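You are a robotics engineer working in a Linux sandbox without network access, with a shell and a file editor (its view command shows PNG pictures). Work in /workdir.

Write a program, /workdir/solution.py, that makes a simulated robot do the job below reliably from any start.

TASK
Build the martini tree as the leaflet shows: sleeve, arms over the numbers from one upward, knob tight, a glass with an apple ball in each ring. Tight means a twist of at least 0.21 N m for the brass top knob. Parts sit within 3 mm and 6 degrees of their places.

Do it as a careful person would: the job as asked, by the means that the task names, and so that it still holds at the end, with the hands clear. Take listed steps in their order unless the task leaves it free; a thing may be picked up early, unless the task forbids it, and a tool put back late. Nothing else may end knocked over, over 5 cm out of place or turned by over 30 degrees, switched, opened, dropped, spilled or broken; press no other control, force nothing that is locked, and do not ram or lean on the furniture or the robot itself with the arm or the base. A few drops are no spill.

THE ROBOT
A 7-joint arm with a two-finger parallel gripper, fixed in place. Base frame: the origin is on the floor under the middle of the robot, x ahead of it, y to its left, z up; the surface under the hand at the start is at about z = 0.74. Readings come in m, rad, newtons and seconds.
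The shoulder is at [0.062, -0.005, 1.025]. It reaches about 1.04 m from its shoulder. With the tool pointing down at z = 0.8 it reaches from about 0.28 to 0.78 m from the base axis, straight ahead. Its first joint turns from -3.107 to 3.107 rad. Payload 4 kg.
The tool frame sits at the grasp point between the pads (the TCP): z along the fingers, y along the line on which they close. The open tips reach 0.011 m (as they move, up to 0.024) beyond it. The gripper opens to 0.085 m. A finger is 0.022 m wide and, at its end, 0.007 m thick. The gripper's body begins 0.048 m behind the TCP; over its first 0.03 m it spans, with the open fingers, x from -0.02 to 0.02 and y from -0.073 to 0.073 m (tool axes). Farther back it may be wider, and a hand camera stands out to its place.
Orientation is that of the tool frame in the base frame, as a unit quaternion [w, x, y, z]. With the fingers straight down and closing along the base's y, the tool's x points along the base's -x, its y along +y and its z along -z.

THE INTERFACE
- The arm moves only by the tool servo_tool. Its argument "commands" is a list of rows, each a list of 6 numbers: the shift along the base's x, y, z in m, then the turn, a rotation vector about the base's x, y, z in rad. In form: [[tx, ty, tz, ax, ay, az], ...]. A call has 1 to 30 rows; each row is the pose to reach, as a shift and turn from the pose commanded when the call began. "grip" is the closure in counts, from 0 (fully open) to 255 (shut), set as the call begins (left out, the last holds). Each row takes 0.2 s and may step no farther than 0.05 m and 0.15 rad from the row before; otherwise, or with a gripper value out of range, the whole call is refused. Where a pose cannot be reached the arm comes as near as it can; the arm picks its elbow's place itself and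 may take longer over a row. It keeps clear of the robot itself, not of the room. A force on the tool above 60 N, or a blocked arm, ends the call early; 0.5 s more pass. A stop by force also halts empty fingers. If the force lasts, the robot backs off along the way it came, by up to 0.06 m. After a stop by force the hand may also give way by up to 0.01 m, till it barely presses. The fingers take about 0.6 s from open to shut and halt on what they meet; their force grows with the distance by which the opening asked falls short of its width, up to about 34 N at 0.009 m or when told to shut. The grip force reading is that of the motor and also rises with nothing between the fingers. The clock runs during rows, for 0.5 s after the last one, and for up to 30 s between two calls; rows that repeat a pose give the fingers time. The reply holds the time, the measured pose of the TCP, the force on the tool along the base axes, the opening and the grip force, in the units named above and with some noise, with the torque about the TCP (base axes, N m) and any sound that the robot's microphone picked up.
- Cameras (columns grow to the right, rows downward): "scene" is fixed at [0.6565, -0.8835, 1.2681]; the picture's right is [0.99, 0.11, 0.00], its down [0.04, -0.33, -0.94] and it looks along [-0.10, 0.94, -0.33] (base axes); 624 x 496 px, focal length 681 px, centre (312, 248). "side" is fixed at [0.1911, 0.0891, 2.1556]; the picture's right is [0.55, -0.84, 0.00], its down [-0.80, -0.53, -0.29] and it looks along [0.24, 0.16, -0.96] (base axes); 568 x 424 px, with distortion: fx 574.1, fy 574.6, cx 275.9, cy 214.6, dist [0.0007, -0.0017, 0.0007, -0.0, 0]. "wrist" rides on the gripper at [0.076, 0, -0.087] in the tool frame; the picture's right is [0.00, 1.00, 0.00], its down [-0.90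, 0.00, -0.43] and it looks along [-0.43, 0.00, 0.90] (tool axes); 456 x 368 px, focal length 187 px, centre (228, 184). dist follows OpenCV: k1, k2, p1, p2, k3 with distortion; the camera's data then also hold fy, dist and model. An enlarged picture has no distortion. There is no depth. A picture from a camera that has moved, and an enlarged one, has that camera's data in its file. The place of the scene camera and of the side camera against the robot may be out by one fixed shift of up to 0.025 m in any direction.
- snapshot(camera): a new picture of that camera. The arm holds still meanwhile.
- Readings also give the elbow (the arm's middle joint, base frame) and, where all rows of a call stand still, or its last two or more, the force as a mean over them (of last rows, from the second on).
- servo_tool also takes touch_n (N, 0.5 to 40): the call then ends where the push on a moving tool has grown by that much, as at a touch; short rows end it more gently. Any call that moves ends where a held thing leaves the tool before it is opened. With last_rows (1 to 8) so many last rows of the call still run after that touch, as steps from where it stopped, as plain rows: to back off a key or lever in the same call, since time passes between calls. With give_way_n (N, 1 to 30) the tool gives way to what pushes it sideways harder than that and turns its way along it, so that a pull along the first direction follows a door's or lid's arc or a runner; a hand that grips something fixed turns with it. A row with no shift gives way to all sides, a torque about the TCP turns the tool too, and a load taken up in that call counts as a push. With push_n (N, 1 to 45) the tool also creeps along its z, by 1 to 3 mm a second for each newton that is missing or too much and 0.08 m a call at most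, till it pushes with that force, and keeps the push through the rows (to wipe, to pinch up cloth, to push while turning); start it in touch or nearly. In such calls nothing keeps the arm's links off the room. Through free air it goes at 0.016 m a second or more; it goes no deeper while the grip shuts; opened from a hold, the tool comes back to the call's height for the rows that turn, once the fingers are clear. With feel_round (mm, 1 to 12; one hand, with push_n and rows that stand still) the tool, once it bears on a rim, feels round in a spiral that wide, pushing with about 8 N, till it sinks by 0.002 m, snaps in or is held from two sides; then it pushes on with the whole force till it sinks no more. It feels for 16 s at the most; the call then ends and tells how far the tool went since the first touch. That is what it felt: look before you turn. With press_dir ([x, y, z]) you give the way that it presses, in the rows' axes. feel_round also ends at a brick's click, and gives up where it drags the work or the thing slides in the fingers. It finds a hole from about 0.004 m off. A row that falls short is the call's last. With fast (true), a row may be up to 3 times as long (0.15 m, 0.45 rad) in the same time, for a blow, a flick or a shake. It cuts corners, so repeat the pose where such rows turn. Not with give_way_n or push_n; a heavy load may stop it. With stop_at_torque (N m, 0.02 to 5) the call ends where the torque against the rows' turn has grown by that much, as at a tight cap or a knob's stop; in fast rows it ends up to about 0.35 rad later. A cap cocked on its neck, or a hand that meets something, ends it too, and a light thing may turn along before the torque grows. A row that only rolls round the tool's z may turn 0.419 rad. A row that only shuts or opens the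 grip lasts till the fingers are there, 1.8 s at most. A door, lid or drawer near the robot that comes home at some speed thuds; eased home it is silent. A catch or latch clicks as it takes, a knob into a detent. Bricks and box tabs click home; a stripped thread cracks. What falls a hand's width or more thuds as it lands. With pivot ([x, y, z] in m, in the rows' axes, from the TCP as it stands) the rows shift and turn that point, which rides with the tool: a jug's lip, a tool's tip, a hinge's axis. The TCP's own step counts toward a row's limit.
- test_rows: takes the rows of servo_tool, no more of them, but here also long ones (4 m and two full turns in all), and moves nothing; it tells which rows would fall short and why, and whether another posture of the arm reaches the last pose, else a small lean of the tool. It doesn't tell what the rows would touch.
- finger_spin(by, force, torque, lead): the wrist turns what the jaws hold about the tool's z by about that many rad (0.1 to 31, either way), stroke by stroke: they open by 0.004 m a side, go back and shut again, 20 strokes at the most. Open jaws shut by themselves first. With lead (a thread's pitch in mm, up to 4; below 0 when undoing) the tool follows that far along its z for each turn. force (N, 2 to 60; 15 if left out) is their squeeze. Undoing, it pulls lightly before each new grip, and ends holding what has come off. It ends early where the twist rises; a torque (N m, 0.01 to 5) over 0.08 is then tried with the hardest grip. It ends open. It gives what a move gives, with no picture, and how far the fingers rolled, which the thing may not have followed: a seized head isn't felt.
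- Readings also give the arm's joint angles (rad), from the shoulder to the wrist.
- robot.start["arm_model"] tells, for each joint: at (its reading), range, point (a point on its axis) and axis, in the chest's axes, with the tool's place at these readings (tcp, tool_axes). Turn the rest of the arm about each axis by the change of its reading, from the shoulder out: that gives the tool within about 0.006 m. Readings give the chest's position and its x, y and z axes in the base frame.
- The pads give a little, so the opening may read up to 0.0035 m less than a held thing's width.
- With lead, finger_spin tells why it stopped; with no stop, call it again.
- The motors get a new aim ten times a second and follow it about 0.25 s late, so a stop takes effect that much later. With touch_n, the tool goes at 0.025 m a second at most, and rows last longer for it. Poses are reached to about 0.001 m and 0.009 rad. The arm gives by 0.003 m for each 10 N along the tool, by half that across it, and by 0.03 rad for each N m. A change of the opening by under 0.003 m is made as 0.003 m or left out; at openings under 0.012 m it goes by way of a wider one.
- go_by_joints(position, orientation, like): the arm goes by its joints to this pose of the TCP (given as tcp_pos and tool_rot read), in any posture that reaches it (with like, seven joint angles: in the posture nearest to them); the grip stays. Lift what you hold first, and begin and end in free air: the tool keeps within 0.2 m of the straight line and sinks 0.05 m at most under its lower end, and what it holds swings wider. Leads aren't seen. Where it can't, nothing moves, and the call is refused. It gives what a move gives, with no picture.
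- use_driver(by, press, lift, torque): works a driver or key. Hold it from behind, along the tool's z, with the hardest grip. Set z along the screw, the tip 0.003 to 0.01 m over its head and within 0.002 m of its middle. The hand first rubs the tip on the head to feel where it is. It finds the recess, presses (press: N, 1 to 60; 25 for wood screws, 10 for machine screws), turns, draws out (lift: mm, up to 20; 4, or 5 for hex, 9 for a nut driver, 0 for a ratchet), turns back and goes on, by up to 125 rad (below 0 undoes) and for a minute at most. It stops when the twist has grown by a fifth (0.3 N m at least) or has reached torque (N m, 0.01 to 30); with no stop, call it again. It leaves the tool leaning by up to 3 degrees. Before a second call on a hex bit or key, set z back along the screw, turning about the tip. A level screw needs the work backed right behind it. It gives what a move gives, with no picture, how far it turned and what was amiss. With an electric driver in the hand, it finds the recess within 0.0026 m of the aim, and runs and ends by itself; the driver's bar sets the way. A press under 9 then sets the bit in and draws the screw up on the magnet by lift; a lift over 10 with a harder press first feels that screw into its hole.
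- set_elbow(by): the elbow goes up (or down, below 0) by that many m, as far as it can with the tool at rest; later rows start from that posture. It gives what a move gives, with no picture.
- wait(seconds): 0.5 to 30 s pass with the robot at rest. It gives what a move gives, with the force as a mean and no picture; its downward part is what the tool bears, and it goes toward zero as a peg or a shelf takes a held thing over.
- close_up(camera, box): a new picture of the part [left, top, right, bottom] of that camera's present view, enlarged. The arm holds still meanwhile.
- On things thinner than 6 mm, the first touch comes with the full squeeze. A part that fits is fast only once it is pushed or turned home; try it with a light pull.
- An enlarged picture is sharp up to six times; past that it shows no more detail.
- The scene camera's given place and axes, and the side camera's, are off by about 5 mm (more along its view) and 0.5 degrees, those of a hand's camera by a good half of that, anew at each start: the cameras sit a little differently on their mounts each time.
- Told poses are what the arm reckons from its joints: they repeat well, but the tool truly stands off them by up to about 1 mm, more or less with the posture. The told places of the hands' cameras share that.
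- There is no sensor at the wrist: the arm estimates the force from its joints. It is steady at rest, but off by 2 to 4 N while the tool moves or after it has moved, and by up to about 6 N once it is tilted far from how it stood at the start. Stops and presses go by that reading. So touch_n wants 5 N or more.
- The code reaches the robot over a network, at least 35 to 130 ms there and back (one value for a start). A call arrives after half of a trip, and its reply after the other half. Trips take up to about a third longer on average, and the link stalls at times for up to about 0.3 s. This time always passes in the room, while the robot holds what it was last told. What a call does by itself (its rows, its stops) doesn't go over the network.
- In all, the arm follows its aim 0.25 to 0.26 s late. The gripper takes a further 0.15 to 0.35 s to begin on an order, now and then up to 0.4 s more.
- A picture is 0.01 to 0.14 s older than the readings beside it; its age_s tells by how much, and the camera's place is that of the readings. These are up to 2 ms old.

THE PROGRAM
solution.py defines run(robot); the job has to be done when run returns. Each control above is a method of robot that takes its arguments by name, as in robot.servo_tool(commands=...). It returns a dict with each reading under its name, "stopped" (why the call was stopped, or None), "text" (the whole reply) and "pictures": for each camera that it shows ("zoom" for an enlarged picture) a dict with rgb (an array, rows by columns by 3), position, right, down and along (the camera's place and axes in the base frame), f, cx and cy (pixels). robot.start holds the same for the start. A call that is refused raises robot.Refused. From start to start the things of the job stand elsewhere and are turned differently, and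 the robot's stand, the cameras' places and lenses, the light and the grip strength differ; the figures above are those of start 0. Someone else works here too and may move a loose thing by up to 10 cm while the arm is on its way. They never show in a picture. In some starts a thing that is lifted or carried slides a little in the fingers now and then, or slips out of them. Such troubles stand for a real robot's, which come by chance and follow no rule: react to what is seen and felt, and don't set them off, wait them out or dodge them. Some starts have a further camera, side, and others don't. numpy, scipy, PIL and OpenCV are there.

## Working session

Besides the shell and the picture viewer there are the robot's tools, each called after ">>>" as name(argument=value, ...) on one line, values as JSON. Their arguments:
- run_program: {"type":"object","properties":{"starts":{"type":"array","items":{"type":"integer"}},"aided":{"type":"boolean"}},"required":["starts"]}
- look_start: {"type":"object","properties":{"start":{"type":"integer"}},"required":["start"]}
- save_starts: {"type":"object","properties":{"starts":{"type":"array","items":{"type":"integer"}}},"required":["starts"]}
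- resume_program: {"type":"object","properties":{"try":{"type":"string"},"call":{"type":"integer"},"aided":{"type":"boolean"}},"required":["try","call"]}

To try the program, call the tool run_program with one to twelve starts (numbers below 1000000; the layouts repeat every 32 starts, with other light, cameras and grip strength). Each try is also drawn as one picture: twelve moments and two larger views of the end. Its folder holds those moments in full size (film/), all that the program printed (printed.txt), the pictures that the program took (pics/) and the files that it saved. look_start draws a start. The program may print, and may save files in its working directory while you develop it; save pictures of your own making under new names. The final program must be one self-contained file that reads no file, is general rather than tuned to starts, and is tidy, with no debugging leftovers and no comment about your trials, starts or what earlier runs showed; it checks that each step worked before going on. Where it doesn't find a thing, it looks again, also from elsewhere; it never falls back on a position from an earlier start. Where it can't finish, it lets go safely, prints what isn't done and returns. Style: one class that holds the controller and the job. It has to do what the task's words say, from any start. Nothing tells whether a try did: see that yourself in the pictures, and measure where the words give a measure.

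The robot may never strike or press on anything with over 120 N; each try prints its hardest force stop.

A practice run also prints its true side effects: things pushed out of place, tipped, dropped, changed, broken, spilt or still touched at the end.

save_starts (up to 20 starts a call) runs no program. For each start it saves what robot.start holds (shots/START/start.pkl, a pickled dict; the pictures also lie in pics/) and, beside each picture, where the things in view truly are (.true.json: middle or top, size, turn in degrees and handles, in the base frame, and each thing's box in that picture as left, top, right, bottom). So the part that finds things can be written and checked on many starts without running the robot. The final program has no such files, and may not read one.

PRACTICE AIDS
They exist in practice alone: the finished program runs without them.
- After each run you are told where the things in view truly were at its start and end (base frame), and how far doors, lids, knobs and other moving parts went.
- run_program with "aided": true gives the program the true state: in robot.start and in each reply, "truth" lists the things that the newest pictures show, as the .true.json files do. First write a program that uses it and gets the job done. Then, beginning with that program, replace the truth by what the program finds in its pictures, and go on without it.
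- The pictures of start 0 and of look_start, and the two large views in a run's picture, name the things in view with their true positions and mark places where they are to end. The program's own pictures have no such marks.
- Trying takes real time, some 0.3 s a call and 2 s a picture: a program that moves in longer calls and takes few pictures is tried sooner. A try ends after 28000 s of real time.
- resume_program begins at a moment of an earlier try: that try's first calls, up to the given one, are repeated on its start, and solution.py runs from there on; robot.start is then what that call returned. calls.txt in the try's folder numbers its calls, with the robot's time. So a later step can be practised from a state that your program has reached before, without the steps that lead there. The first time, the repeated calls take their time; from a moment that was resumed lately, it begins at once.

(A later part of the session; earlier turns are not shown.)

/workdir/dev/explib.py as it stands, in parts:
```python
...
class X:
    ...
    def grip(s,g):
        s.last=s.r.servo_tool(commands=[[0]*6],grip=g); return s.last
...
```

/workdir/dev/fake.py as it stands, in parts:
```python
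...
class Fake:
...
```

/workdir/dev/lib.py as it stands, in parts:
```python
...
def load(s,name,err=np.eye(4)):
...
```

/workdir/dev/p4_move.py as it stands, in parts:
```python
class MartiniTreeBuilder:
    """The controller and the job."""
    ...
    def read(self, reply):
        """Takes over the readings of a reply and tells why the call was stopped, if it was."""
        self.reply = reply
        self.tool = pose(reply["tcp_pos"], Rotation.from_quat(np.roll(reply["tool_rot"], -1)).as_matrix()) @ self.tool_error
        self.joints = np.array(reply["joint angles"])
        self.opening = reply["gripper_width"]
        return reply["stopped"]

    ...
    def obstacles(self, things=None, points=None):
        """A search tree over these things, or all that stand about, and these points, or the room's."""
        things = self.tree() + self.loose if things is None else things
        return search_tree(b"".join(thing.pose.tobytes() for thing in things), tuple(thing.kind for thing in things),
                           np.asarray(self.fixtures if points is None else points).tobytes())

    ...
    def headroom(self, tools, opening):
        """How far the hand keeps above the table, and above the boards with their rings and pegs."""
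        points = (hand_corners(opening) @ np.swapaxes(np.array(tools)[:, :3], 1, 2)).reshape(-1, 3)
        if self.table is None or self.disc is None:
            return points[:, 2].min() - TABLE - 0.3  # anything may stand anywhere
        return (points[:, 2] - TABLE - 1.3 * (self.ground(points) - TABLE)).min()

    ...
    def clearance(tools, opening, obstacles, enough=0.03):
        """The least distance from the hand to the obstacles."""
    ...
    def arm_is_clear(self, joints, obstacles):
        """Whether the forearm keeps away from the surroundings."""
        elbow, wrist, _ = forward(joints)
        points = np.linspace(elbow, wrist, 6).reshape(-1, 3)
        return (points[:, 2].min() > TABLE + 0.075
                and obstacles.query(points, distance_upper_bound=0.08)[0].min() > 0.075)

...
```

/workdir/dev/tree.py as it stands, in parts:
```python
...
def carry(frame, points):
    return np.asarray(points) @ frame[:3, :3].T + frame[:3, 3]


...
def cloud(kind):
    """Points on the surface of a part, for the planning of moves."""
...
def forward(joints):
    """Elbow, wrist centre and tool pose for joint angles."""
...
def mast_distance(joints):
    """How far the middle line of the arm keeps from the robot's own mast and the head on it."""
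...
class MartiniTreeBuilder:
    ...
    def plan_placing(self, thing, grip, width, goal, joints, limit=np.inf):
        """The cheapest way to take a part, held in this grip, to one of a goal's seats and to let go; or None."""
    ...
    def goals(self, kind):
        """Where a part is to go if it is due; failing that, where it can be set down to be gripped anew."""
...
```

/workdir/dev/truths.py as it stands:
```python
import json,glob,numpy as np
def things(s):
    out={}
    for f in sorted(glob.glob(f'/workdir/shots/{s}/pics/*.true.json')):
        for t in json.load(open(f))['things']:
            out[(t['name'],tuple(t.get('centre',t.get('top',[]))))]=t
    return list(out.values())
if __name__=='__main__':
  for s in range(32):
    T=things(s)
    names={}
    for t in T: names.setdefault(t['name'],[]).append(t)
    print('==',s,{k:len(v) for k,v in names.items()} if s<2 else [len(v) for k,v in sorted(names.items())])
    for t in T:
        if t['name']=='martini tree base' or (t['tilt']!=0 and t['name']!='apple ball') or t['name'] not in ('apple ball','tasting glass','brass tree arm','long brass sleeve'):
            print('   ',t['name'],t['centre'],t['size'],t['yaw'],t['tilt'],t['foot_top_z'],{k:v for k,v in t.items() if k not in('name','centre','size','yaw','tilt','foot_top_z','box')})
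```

```bash
cd /workdir/dev; cat > replay.py <<'E'
# exec: load(run, ck) -> builder on the kinematic stand-in
exec(open('/workdir/dev/see.py').read().split("if __name__")[0]); exec(open('/workdir/dev/fake.py').read())
def at(run,n,verbose=False):
    st=pickle.load(open(glob.glob(f'/workdir/runs/{run}*/ck{n}.pkl')[0],'rb')); f=Fake(0,verbose); b=MartiniTreeBuilder(f); vars(b).update(st)
    f.q=b.joints.copy(); f.w=b.opening; b.watch_base=lambda *a,**k:None; b.log=lambda *a:None
    return b
E
cat > t_r.py <<'E'
exec(open('/workdir/dev/replay.py').read())
b=at('021_start2',694); t=b.held; print('tool',b.tool[:3,3],b.tool[:3,2],'q',b.joints,'grip',t.grip[:3,3],t.grip[:3,2])
for goal in b.goals(t.kind):
    t0=time.time(); p=b.plan_placing(t,t.grip,t.width,goal,b.joints); print(goal.on_tree,goal.then is not None,p and (p.cost,p.path[0][:3,3],p.path[0][:3,2],p.joints[0]),time.time()-t0)
    if p:
        ob=b.obstacles()
        for q in (b.joints,p.joints[0]):
            tool=forward(q)[2]; load=carry(tool@t.grip,cloud(t.kind)); print('  hand',b.clearance([tool],b.opening,ob),'head',b.headroom([tool],b.opening),'load',ob.query(load)[0].min(),'arm',b.arm_is_clear(q,ob),'mast',mast_distance(q))
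E
python t_r.py; grep "PICK\|SEE\|MISHAP\|STOCK\|go_by" ../runs/021_start2/log.txt | awk '$1>655 && $1<696' | cut -c1-130; ls ../runs/021_start21/pics | grep -c scene; ls ../runs/021_start21/pics | tail -3
```

```text
tool [0.1  0.5  0.86] [ 0.34  0.2  -0.92] q [ 1.41  0.64 -0.47  1.82  0.94  0.84  1.21] grip [-0.08 -0.    0.05] [ 0.87  0.01 -0.5 ]
True False (np.float64(0.43170584004331003), array([0.45, 0.18, 1.06]), array([-0.2 ,  0.84, -0.5 ]), array([-0.18,  0.5 , -0.  ,  1.67, -0.92,  1.57,  2.3 ])) 0.023863792419433594
  hand 0.01831958943374737 head 0.09137338024239505 load 0.08292083522393716 arm False mast 0.11122269659757657
  hand 0.03 head 0.3008129948184277 load 0.025535524272832216 arm True mast 0.18633307652783934
False True (np.float64(0.37802124351582356), array([0.21, 0.59, 0.89]), array([-0.61,  0.62, -0.5 ]), array([ 0.86,  0.89, -0.  ,  1.58, -1.28,  1.12,  2.39])) 0.11151289939880371
  hand 0.01831958943374737 head 0.09137338024239505 load 0.08292083522393716 arm False mast 0.11122269659757657
  hand 0.03 head 0.13238123009418878 load 0.08971632133878461 arm True mast 0.1840597669252478
False False (np.float64(0.38027704449617517), array([0.22, 0.6 , 0.89]), array([-0.61,  0.62, -0.5 ]), array([ 0.86,  0.91, -0.  ,  1.52, -1.27,  1.13,  2.35])) 0.029547929763793945
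  hand 0.01831958943374737 head 0.09137338024239505 load 0.08292083522393716 arm False mast 0.11122269659757657
  hand 0.03 head 0.13238123009416058 load 0.08964852856708116 arm True mast 0.18472569212952006
 656 1095.8   go_by_joints  {} -> p[880.   17.6 967.7] F[ 1.5  1.8 -0.3] T[-35.   9. -14.] w68.5/0
 658 1098.4   go_by_joints  {} -> p[919.2  24.5 859. ] F[-1.5  2.4 -0.2] T[-33. -44.  23.] w68.5/0
 663 1101.9 SEE 130 glass 0.64  d[-0.1  1.2 -0.8] r[ 0.6  0.8 -0.5] at[856.4  73.6 758.9] tilt 84.2
 666 1105.5 SEE 131 glass 0.67  d[-0.   0.4 -0. ] r[ 0.3  0.4 -0.1] at[856.4  74.2 759.3] tilt 84.7
 670 1111.2 SEE 132 glass(held) 0.64  d[-0.7 -0.3 -0.7] r[-0.1 -0.1 -0.4] at[855.5  73.9 838. ] tilt 84.4
 671 1111.2   go_by_joints  {} -> p[577.4 424.2 907.6] F[ 1.8 -1.4 -2. ] T[22.  9.  4.] w54.8/18
 673 1119.0   go_by_joints  {} -> p[110.2 501.9 838.9] F[-1.1 -0.8  2.2] T[ 20. -41.  22.] w54.8/18
 675 1126.1 SEE 133 glass(held) 0.60  d[-1.6 -2.  -1.7] r[-0.2  0.3 -0.3] at[176.8 539.3 816.9] tilt 83.5
 679 1132.8 SEE 134 glass 0.54  d[ 0.2  1.  -0.3] r[-0.4  0.7  0.5] at[178.  542.8 757. ] tilt 83.2
 679 1132.8 PICK glass at [135.2 517.6 762.9] cost 2.3 lean 60 
 680 1132.8   go_by_joints  {} -> p[161.9 471.8 880.2] F[ 0.8 -0.1 -0.8] T[-21.   5.  -1.] w68.8/0
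 682 1137.1   go_by_joints  {} -> p[ 99.4 497.7 857.2] F[ 1.2  1.3 -2.2] T[10. -9. 11.] w68.8/0
 687 1141.8 SEE 135 glass 0.58  d[0.5 0.5 0.2] r[ 0.  -0.   0.2] at[178.4 543.4 757.3] tilt 83.2
 690 1145.3 SEE 136 glass 0.61  d[-0.3 -0.2  0.4] r[-0.1  0.1 -0.2] at[178.2 543.1 757.5] tilt 83.0
 694 1151.2 SEE 137 glass(held) 0.73  d[-0.   0.8  0.6] r[ 0.2 -0.3 -0.7] at[178.5 543.1 837.6] tilt 83.3
 694 1151.2 MISHAP found no free route
 695 1153.0 MISHAP found no free route
462
998_zoom.png
999_zoom.json
999_zoom.png
```

```bash
cd /workdir; wc dev/p*.py; cat dev/p1_head.py
```

```text
  401  2781 19918 dev/p1_head.py
  402  2786 22751 dev/p2_see.py
   55   439  3019 dev/p3_grip.py
  189  1147 10530 dev/p4_move.py
  207  1345 12536 dev/p5_look.py
  144  1065  8594 dev/p6_plan.py
  268  1381 13470 dev/p7_job.py
 1666 10944 90818 total
"""Builds the martini tree: sleeve, five arms, knob, five glasses and five apple balls.

Everything is found with the hand camera by fitting the parts' outlines to its pictures.  Grips and
routes are planned against what was seen, and every step is looked at before the next one begins.
Lengths are in metres, poses are 4 x 4 matrices in the base frame.
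"""
from contextlib import suppress
from functools import lru_cache, partial
from itertools import combinations, islice, product
from types import SimpleNamespace as Record

import cv2
import numpy as np
from numpy.linalg import inv, norm
from scipy.optimize import linear_sum_assignment
from scipy.spatial import ConvexHull, cKDTree
from scipy.spatial.transform import Rotation

DEG = np.pi / 180
UP = np.array([0.0, 0.0, 1.0])

# The room and the kit.  A part's origin is the middle of its underside (a ball's is its centre).
TABLE, BOARD = 0.740, 0.008
DISC, SHOULDER, ROD_TOP, ROD_FLAT, BORE_FLAT = 0.0145, 0.2205, 0.237, 0.0069, 0.00723
SLEEVE, HUB, HUB_RADIUS = 0.070, 0.028, 0.014
RING_AT, RING_INNER, RING_OUTER, RING_TOP, BAR = 0.085, 0.0205, 0.0245, 0.008, 0.0045
RIM, RIM_RADIUS, GLASS_WAIST, BALL, BALL_SEAT = 0.085, 0.028, 0.073, 0.011, 0.0635
PITCH_MM, TIGHT = 1.25, 0.21
CROWN = 0.125  # the tree needs this much room round its rod
KIT = {"arm": 5, "sleeve": 1, "glass": 5, "ball": 5, "knob": 1}
STEPS = [(kind, number) for kind in ("sleeve", "arm", "knob", "glass", "ball") for number in range(KIT[kind])]
SURE = {"base": 0.5, "arm": 0.62, "sleeve": 0.55, "glass": 0.46, "ball": 0.5, "knob": 0.55}  # least score of a fit
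PROFILES = {  # (radius, height) of the turned shapes
    "base": [(0.0746, 0), (0.0745, DISC - 0.0005)],
    "sleeve": [(HUB_RADIUS, 0), (HUB_RADIUS, SLEEVE)],
    "arm": [(HUB_RADIUS, 0), (HUB_RADIUS, HUB)],
    "knob": [(0.012, 0), (0.012, 0.013), (0.015, 0.016), (0.015, 0.028), (0.007, 0.0335), (0, 0.035)],
    "glass": [(0.019, 0), (0.019, 0.002), (0.005, 0.005), (0.003, 0.009), (0.003, 0.045), (RIM_RADIUS, RIM)],
    "ball": [(BALL * np.cos(a), BALL * np.sin(a)) for a in np.linspace(-np.pi / 2, np.pi / 2, 9)],
}
DIGITS = (".###.. ####.. ..##.. ..##.. ..##.. ..##.. ..##.. ######", ".####. ##..## ....## ...##. ..##.. .##... ##.... ######",
          ".####. ##..## ....## ..###. ....## ....## ##..## .####.", "...##. ..###. ..###. .#.##. ##.##. ###### ...##. ...##.",
          "###### ##.... ##.... #####. ....## ....## ##..## .####.")
MIDDLE = {"base": (0, 0, DISC), "sleeve": (0, 0, SLEEVE / 2), "arm": (0.0475, 0, 0.008),
          "knob": (0, 0, 0.018), "glass": (0, 0, 0.05), "ball": (0, 0, 0)}
# Ways to lie on level ground: roll and pitch in degrees, and the number of headings.
USUAL = {"arm": [(0, 0, 72)], "sleeve": [(0, 0, 1), (0, 90, 36)], "glass": [(0, 0, 1), (0, 84, 60)], "ball": [(0, 0, 1)],
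         "knob": [(0, 0, 1), (0, 90, 20), (0, 77, 20), (0, 110, 20), (0, 138, 16)]}
UNUSUAL = {"arm": [(0, 11, 60), (0, -12, 60), (17, 0, 60), (-17, 0, 60), (180, -11, 60), (90, -7, 60), (-90, -7, 60)],
           "sleeve": [(0, 82, 36), (0, 12, 12)], "glass": [(0, 180, 1), (0, 77, 60), (0, 91, 60), (0, 12, 12)],
           "knob": [(0, 124, 18), (0, 160, 10), (0, 180, 1), (0, 20, 8)]}
PARKED = {"arm": [(0, 0, 18)], "sleeve": [(0, 0, 1), (0, 180, 1), (0, 90, 12)], "glass": [(0, 0, 1), (0, 84, 12)],
          "ball": [(0, 0, 1)], "knob": [(0, 0, 1), (0, 90, 12)]}


class Mishap(Exception):
    """A step did not go as planned; it is worth another try."""


class NoWay(Mishap):
    """The arm cannot get to a pose; another pose may do."""


# ---------------------------------------------------------------------------------------- geometry

def pose(origin=(0, 0, 0), axes=None):
    result = np.zeros(np.shape(origin)[:-1] + (4, 4)) + np.eye(4)
    result[..., :3, 3] = origin
    if axes is not None:
        result[..., :3, :3] = axes
    return result


def turn(axis, angle):
    """Pose or poses turned about the axis "x", "y" or "z"."""
    i, j = {"x": (1, 2), "y": (2, 0), "z": (0, 1)}[axis]
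    result = np.zeros(np.shape(angle) + (4, 4)) + np.eye(4)
    result[..., i, i] = result[..., j, j] = np.cos(angle)
    result[..., j, i] = np.sin(angle)
    result[..., i, j] = -np.sin(angle)
    return result


def shifted(start, shift=(0, 0, 0), twist=(0, 0, 0), about=None):
    """The pose after a shift and a turn about a point (its origin unless given), in base axes."""
    about = start[:3, 3] if about is None else about
    return pose(about + shift, cv2.Rodrigues(np.array(twist, float))[0]) @ pose(-about) @ start


def difference(start, end):
    """Shift and rotation vector that lead from one pose to the other."""
    return np.r_[end[:3, 3] - start[:3, 3], Rotation.from_matrix(end[:3, :3] @ start[:3, :3].T).as_rotvec()]


def carry(frame, points):
    return np.asarray(points) @ frame[:3, :3].T + frame[:3, 3]


def unit(vectors):
    return vectors / (norm(vectors, axis=-1, keepdims=True) + 1e-12)


def heading(angle):
    return np.stack([np.cos(angle), np.sin(angle), np.zeros_like(angle)], -1)


# ------------------------------------------------------------------------------------------ shapes

def circle(radius, height, x=0.0, gap=0.0):
    """Points and tangents, side by side, round a level circle."""
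    angles = np.linspace(gap, 2 * np.pi - gap, int(np.clip(radius * 3500, 16, 120)), endpoint=False)
    return np.c_[radius * heading(angles) + (x, 0, height), heading(angles + np.pi / 2)]


def line(start, end, step=0.0018):
    start, end = np.array(start, float), np.array(end, float)
    count = int(np.clip(norm(end - start) / step, 2, 40))
    share = (np.arange(count)[:, None] + 0.75) / (count + 0.5)
    return np.c_[start + share * (end - start), np.tile(unit(end - start), (count, 1))]


def corners(flat, height):
    """Corners of the pentagon that has a flat towards x."""
    return heading((36 + 72 * np.arange(5)) * DEG) * flat / np.cos(36 * DEG) + height * UP


def pentagon(flat, height):
    points = corners(flat, height)
    return np.vstack([line(points[i - 1], points[i], 0.0012) for i in range(5)])


def flanks(profile, eye):
    """The lines along which the eye grazes a turned shape."""
    lines = [np.zeros((0, 6))]
    for (r0, z0), (r1, z1) in zip(profile, profile[1:]):
        cosine = (r0 + (r1 - r0) / (z1 - z0) * (eye[2] - z0)) / (norm(eye[:2]) + 1e-9)
        if abs(cosine) < 0.95 and z1 - z0 > 0.0025:
            for side in (-1, 1):
                out = heading(np.arctan2(eye[1], eye[0]) + side * np.arccos(cosine))
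                lines.append(line(r0 * out + z0 * UP, r1 * out + z1 * UP))
    return np.vstack(lines)


def solid(kind, points, skin=0.0002):
    """Whether points in a part's frame lie in it, deeper than the skin."""
    x, y, z = np.moveaxis(points, -1, 0)
    radii, heights = np.transpose(PROFILES[kind])
    radius = np.hypot(x, y)
    across = radius * np.cos((np.arctan2(y, x) + 36 * DEG) % (72 * DEG) - 36 * DEG)
    inside = (radius < np.interp(z, heights, radii) - skin) & (z > heights[0] + skin) & (z < heights[-1] - skin)
    if kind in ("sleeve", "arm") and skin < 0.001:
        inside &= across > BORE_FLAT + skin / 4
    if kind == "arm":
        ring = np.hypot(x - RING_AT, y)
        flat = (abs(y) < BAR - skin) & (x > 0.012) & (x < RING_AT - RING_INNER - skin)
        flat |= (ring > RING_INNER + skin) & (ring < RING_OUTER - skin)
        inside |= flat & (z > skin) & (z < RING_TOP - skin)
    if kind == "base":
        inside |= (z > 0) & np.where(z < SHOULDER - skin, across < ROD_FLAT - skin,
                                     (radius < 0.004 - skin) & (z < ROD_TOP - 0.001))
    return inside


def outline(kind, eye):
    """Points and tangents on the edges of a part that an eye at this place in its frame sees."""
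    profile = PROFILES[kind]
    if kind == "ball":
        facing = Rotation.align_vectors(eye, UP)[0].as_matrix()
        rim = circle(BALL * np.sqrt(1 - (BALL / norm(eye)) ** 2), BALL ** 2 / norm(eye))
        return np.c_[rim[:, :3] @ facing.T, rim[:, 3:] @ facing.T]
    if kind == "glass":
        edges = [circle(0.019, 0.001), flanks(profile[3:5], eye)]
        unhidden = [circle(RIM_RADIUS, RIM), circle(0.0264, RIM)[::2], flanks(profile[4:], eye)]
        if eye[2] - 0.047 > 0.9 * norm(eye[:2]):  # the bottom of the bowl shows
            unhidden += [circle(0.0041, 0.0466), circle(0.0022, 0.0467)]
    else:
        edges, unhidden = [flanks(profile, eye)] + [circle(*corner) for corner in profile[:4]], []
    if kind in ("sleeve", "arm"):
        edges += [pentagon(BORE_FLAT, height) for _, height in profile]
    if kind == "knob":
        edges.append(circle(0.0043, 0))
    if kind == "arm":
        for height in (0, RING_TOP):
            edges += [circle(radius, height, RING_AT, 0.3)[::2] for radius in (RING_INNER, RING_OUTER)]
            edges += [line((0.015, y, height), (0.06, y, height)) for y in (-BAR, BAR)]
    if kind == "base":
        edges += [pentagon(ROD_FLAT, SHOULDER), circle(0.003, ROD_TOP)]
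        edges += [line(top - 0.06 * UP, top, 0.003) for top in corners(ROD_FLAT, SHOULDER)]
        for angle in 72 * DEG * np.arange(5):
            marks = carry(turn("z", angle), [(x, y, DISC) for y in (-0.00095, 0.00095) for x in (0.0193, 0.0407)])
            edges += [line(*marks[:2]), line(*marks[2:])]
    edges = np.vstack(edges)
    steps = np.r_[np.linspace(0.0006, 0.03, 24), np.linspace(0.036, 0.24 if kind == "base" else 0.09, 18)]
    rays = edges[:, None, :3] + steps[:, None] * unit(eye - edges[:, :3])[:, None]
    return np.vstack([edges[~solid(kind, rays).any(1)]] + unhidden)


@lru_cache(maxsize=None)
def sketch(kind, x, y, z):
    """A fixed number of outline points for an eye in the rounded direction x, y, z."""
    edges = outline(kind, 0.45 * unit(np.array([x, y, z + 0.01])) + MIDDLE[kind])
    return edges[np.linspace(0, len(edges) - 1, 64).astype(int)]


@lru_cache(maxsize=None)
def cloud(kind):
    """Points on the surface of a part, for the planning of moves."""
    profile = np.array(PROFILES[kind])
    if kind == "base":
        profile = np.r_[profile, [(0.0085, DISC), (0.0085, SHOULDER), (0.004, SHOULDER), (0.004, ROD_TOP)]]
    if kind in ("sleeve", "arm"):
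        profile = np.r_[profile, [(0.008, profile[-1, 1])]]
    length = np.r_[0, np.cumsum(norm(np.diff(profile, axis=0), axis=1))]
    along = np.union1d(length, np.arange(0, length[-1], 0.004))
    rings = zip(*(np.interp(along, length, column) for column in profile.T))
    points = [circle(radius, height)[::1 if radius > 0.04 else 2, :3] for radius, height in rings]
    if kind == "arm":
        for height in (0, RING_TOP):
            points.append(circle(RING_OUTER, height, RING_AT)[::2, :3])
            points += [line((0.012, y, height), (0.062, y, height), 0.003)[:, :3] for y in (-BAR, BAR)]
    return np.vstack(points)


def middle(thing):
    return carry(thing.pose, MIDDLE[thing.kind])


def surface(thing):
    return carry(thing.pose, cloud(thing.kind))


@lru_cache(maxsize=8)
def search_tree(poses, kinds, fixtures):
    """A search tree over the surfaces of parts and further points; poses and points come as bytes."""
    parts = [carry(frame, cloud(kind)) for frame, kind in zip(np.frombuffer(poses).reshape(-1, 4, 4), kinds)]
    return cKDTree(np.vstack(parts + [np.frombuffer(fixtures).reshape(-1, 3), SHOULDER_AT]), balanced_tree=False)


def overlap(first, second):
    """Whether two things, as they were seen, reach too far into each other to be both there."""
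    return norm(middle(first) - middle(second)) < 0.15 and any(
        solid(one.kind, carry(inv(one.pose), np.vstack([surface(other), middle(other)])), 0.003).any()
        for one, other in ((first, second), (second, first)))


# -------------------------------------------------------------------------------- the hand and arm

OPEN = 0.085
POINT_DOWN = turn("y", np.pi)
SHOULDER_AT, LINKS = np.array([0.06, 0.0, 1.025]), (0.4208, 0.3144, 0.3095)
JOINT_LIMITS = np.array([3.054, 2.199, 3.054, 2.53, 3.054, 2.042, 3.054])
SWIVELS = np.array([0, -15, 15, -30, 30, -50, 50] * 2) * DEG


def fingertip(opening):
    """How far the fingers reach beyond the TCP."""
    return np.sqrt(0.0571 ** 2 - (opening / 2 - 0.0055) ** 2) - 0.0326


def hand_blocks(opening):
    """The hand as rows of x0, x1, y0, y1, z0, z1 and corner radius, in the tool frame with y mirrored."""
    y, tip = opening / 2, fingertip(opening)
    return np.array([
        (-0.011, 0.011, y, y + 0.008, tip - 0.038, tip, 0),                    # pad
        (-0.009, 0.009, y, y + 0.014, tip - 0.040, tip - 0.012, 0),            # back of the finger
        (-0.0195, 0.0195, y + 0.001, y + 0.016, tip - 0.058, tip - 0.040, 0),  # inner knuckle
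        (-0.015, 0.015, y + 0.012, y + 0.033, tip - 0.060, tip - 0.038, 0),    # outer knuckle
        (-0.02, 0.02, -0.01, min(y + 0.047, 0.075), -0.100, -0.048, 0),        # palm and links
        (-0.0375, 0.0375, -0.0375, 0.0375, -0.250, -0.088, 0.0375),            # housing
        (-0.048, 0.048, -0.048, 0.048, -0.360, -0.250, 0.048),                 # wrist
        (-0.053, -0.029, -0.016, 0.016, -0.123, -0.085, 0),                    # connector box
        (0.060, 0.096, -0.016, 0.016, -0.122, -0.089, 0),                      # camera
        (0.030, 0.070, -0.010, 0.010, -0.140, -0.108, 0),                      # its bracket
        (0.030, 0.075, -0.047, 0.047, -0.170, -0.142, 0),                      # the arm's sensor head
    ])


def hand_corners(opening):
    """The corners of the hand's blocks, with a fourth column of ones."""
    return np.array([(x, side * block[3], z, 1) for block in hand_blocks(opening)
                     for x, z, side in product(block[0:2], block[4:6], (-1, 1))])


def pad_edges(opening):
    """The edges of the two pads that the hand camera sees against the background."""
    tip, edges = fingertip(opening), []
    for side in (-1, 1):
        y = side * (opening / 2 + 0.00012)
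        edges += [line((-0.011, y, tip - 0.034), (-0.011, y, tip - 0.008), 0.0007),
                  line((-0.005, y, tip), (0.005, y, tip), 0.0005),
                  line((0.0087, y + side * 0.002, tip), (0.0087, y + side * 0.005, tip), 0.0003)]
    return np.vstack(edges)


def hand_distance(points, opening):
    """Distance to the hand of points given in the tool frame."""
    blocks = hand_blocks(opening)
    low, high, rounding = blocks[:, 0:6:2], blocks[:, 1:6:2], blocks[:, 6]
    mirrored = np.c_[points[:, 0], abs(points[:, 1]), points[:, 2]][:, None]
    x, y, z = np.moveaxis(np.maximum(low - mirrored, mirrored - high), -1, 0)
    across = np.hypot(np.maximum(x + rounding, 0), np.maximum(y + rounding, 0)) - rounding
    return np.hypot(np.maximum(across, 0), np.maximum(z, 0)).min(1)


def behind_hand(eye, points, opening, margin):
    """Whether the fingers or the palm hide these points from the eye; all in the tool frame."""
    blocks = hand_blocks(opening)[:5]
    low, high = blocks[:, 0:6:2] - margin, blocks[:, 1:6:2] + margin
    hidden, rays = np.zeros(len(points), bool), points - eye
    near = rays[:, 0] * (0.03 - eye[2]) < rays[:, 2] * (0.015 + margin - eye[0])
    for mirror in ((1, 1, 1), (1, -1, 1)):
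        first, second = ((side - eye * mirror) / (rays[near, None] * mirror + 1e-9) for side in (low, high))
        enters, leaves = np.minimum(first, second).max(2), np.maximum(first, second).min(2)
        hidden[near] |= ((enters < leaves) & (enters < 1) & (leaves > 0)).any(1)
    return hidden


def forward(joints):
    """Elbow, wrist centre and tool pose for joint angles."""
    q = np.moveaxis(np.asarray(joints), -1, 0)
    elbow = pose(SHOULDER_AT) @ turn("z", q[0]) @ turn("y", q[1]) @ pose(LINKS[0] * UP)
    wrist = elbow @ turn("z", -q[2]) @ turn("y", q[3]) @ pose(LINKS[1] * UP)
    tool = wrist @ turn("z", -q[4]) @ turn("y", q[5]) @ turn("z", np.pi - q[6]) @ pose(LINKS[2] * UP)
    return elbow[..., :3, 3], wrist[..., :3, 3], tool


def inverse(tools):
    """Joint angles for tool poses: one set for each swivel of the elbow and each flip of the wrist."""
    tools = np.asarray(tools)[..., None, :, :]
    upper, lower, hand = LINKS
    wrist = tools[..., :3, 3] - hand * tools[..., :3, 2] - SHOULDER_AT
    span, out = np.clip(norm(wrist, axis=-1, keepdims=True), 0.15, upper + lower - 1e-5), unit(wrist)
    up = unit(UP - out * out[..., 2:])
    along = (span ** 2 + upper ** 2 - lower ** 2) / (2 * span)
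    bulge = np.cos(SWIVELS)[:, None] * up + np.sin(SWIVELS)[:, None] * np.cross(out, up)
    elbow = along * out + np.sqrt(upper ** 2 - along ** 2) * bulge
    q1, q2 = np.arctan2(elbow[..., 1], elbow[..., 0]), np.arccos(np.clip(elbow[..., 2] / upper, -1, 1))
    axes = turn("z", q1) @ turn("y", q2)
    forearm = np.einsum("...ji,...j->...i", axes[..., :3, :3], unit(span * out - elbow))
    q3, q4 = -np.arctan2(forearm[..., 1], forearm[..., 0]), np.arccos(np.clip(forearm[..., 2], -1, 1))
    rest = np.swapaxes(axes @ turn("z", -q3) @ turn("y", q4), -1, -2) @ tools @ turn("z", np.pi)
    flip = np.repeat([1, -1], len(SWIVELS) // 2)
    q5 = -np.arctan2(flip * rest[..., 1, 2], flip * rest[..., 0, 2])
    q7 = -np.arctan2(flip * rest[..., 2, 1], -flip * rest[..., 2, 0])
    return np.stack([q1, q2, q3, q4, q5, flip * np.arccos(np.clip(rest[..., 2, 2], -1, 1)), q7], -1)


def mast_distance(joints):
    """How far the middle line of the arm keeps from the robot's own mast and the head on it."""
    elbow, wrist, tool = forward(joints)
    points = np.concatenate([np.linspace(SHOULDER_AT, elbow, 4), np.linspace(elbow, wrist, 4)[1:],
                             np.linspace(wrist, tool[..., :3, 3], 4)[1:]])
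    mast = norm(points[..., :2] - (-0.06, 0.18), axis=-1) - 0.03
    head = norm(np.maximum(abs(points - (-0.04, 0.18, 1.515)) - (0.11, 0.10, 0.045), 0), axis=-1)
    return np.minimum(mast, head).min(0)


def postures(paths, current):
    """For each path of tool poses: the best joint angles along it and their cost (inf: out of reach)."""
    q = inverse(paths)
    room = JOINT_LIMITS - abs(q)
    room[..., 1] = np.minimum(room[..., 1], q[..., 1] + 0.05)
    room[..., 2] = 2.0 - abs(q[..., 2])
    room[..., 3] = np.minimum(room[..., 3], q[..., 3] - 0.1)
    room[..., 5] = np.minimum(room[..., 5], abs(q[..., 5]) - 0.1)
    room = room.min(1)
    cost = 0.6 * abs(SWIVELS) + 3 * np.maximum(0.45 - room, 0).sum(-1) + 0.06 * abs(q[:, 0] - current).sum(-1)
    cost += 0.4 * (q[:, 0, :, 5] < 0) + 0.3 * abs(q[:, 0, :, 2])
    from_mast = mast_distance(q).min(1)
    cost += 30 * np.maximum(0.11 - from_mast, 0)
    cost[(room.min(-1) < 0.12) | (from_mast < 0.065) | (abs(np.diff(q, axis=1)) > 1.2).any((1, 3))] = np.inf
    best, index = cost.argmin(1), np.arange(len(q))
    return q[index, :, best], cost[index, best]


# ---------------------------------------------------------------------------------------- pictures

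MARGIN = 100  # blank pixels round the edge planes


def project(view, points):
    """Column and row of points in a view."""
    local = (points - view.camera[:3, 3]) @ view.camera[:3, :3]
    return view.focal * local[..., :2] / np.maximum(local[..., 2:], 1e-3) + view.centre


def in_sight(view, points, border=3, margin=0.001):
    """Whether points are in the picture and not behind the hand."""
    pixels = project(view, points)
    seen = ((pixels > border) & (pixels < np.array(view.image.shape[1::-1]) - 1 - border)).all(1)
    local = inv(view.tool)
    seen[seen] = ~behind_hand(carry(local, view.camera[:3, 3]), carry(local, points[seen]), view.opening, margin)
    return seen


def sample(image, pixels):
    """Interpolated values of an image at an array of columns and rows."""
    flat = pixels.reshape(len(pixels), -1, 2).astype(np.float32)
    values = cv2.remap(image, flat[..., 0], flat[..., 1], cv2.INTER_LINEAR, borderMode=cv2.BORDER_REPLICATE)
    return values.reshape(pixels.shape[:-1] + image.shape[2:])
```

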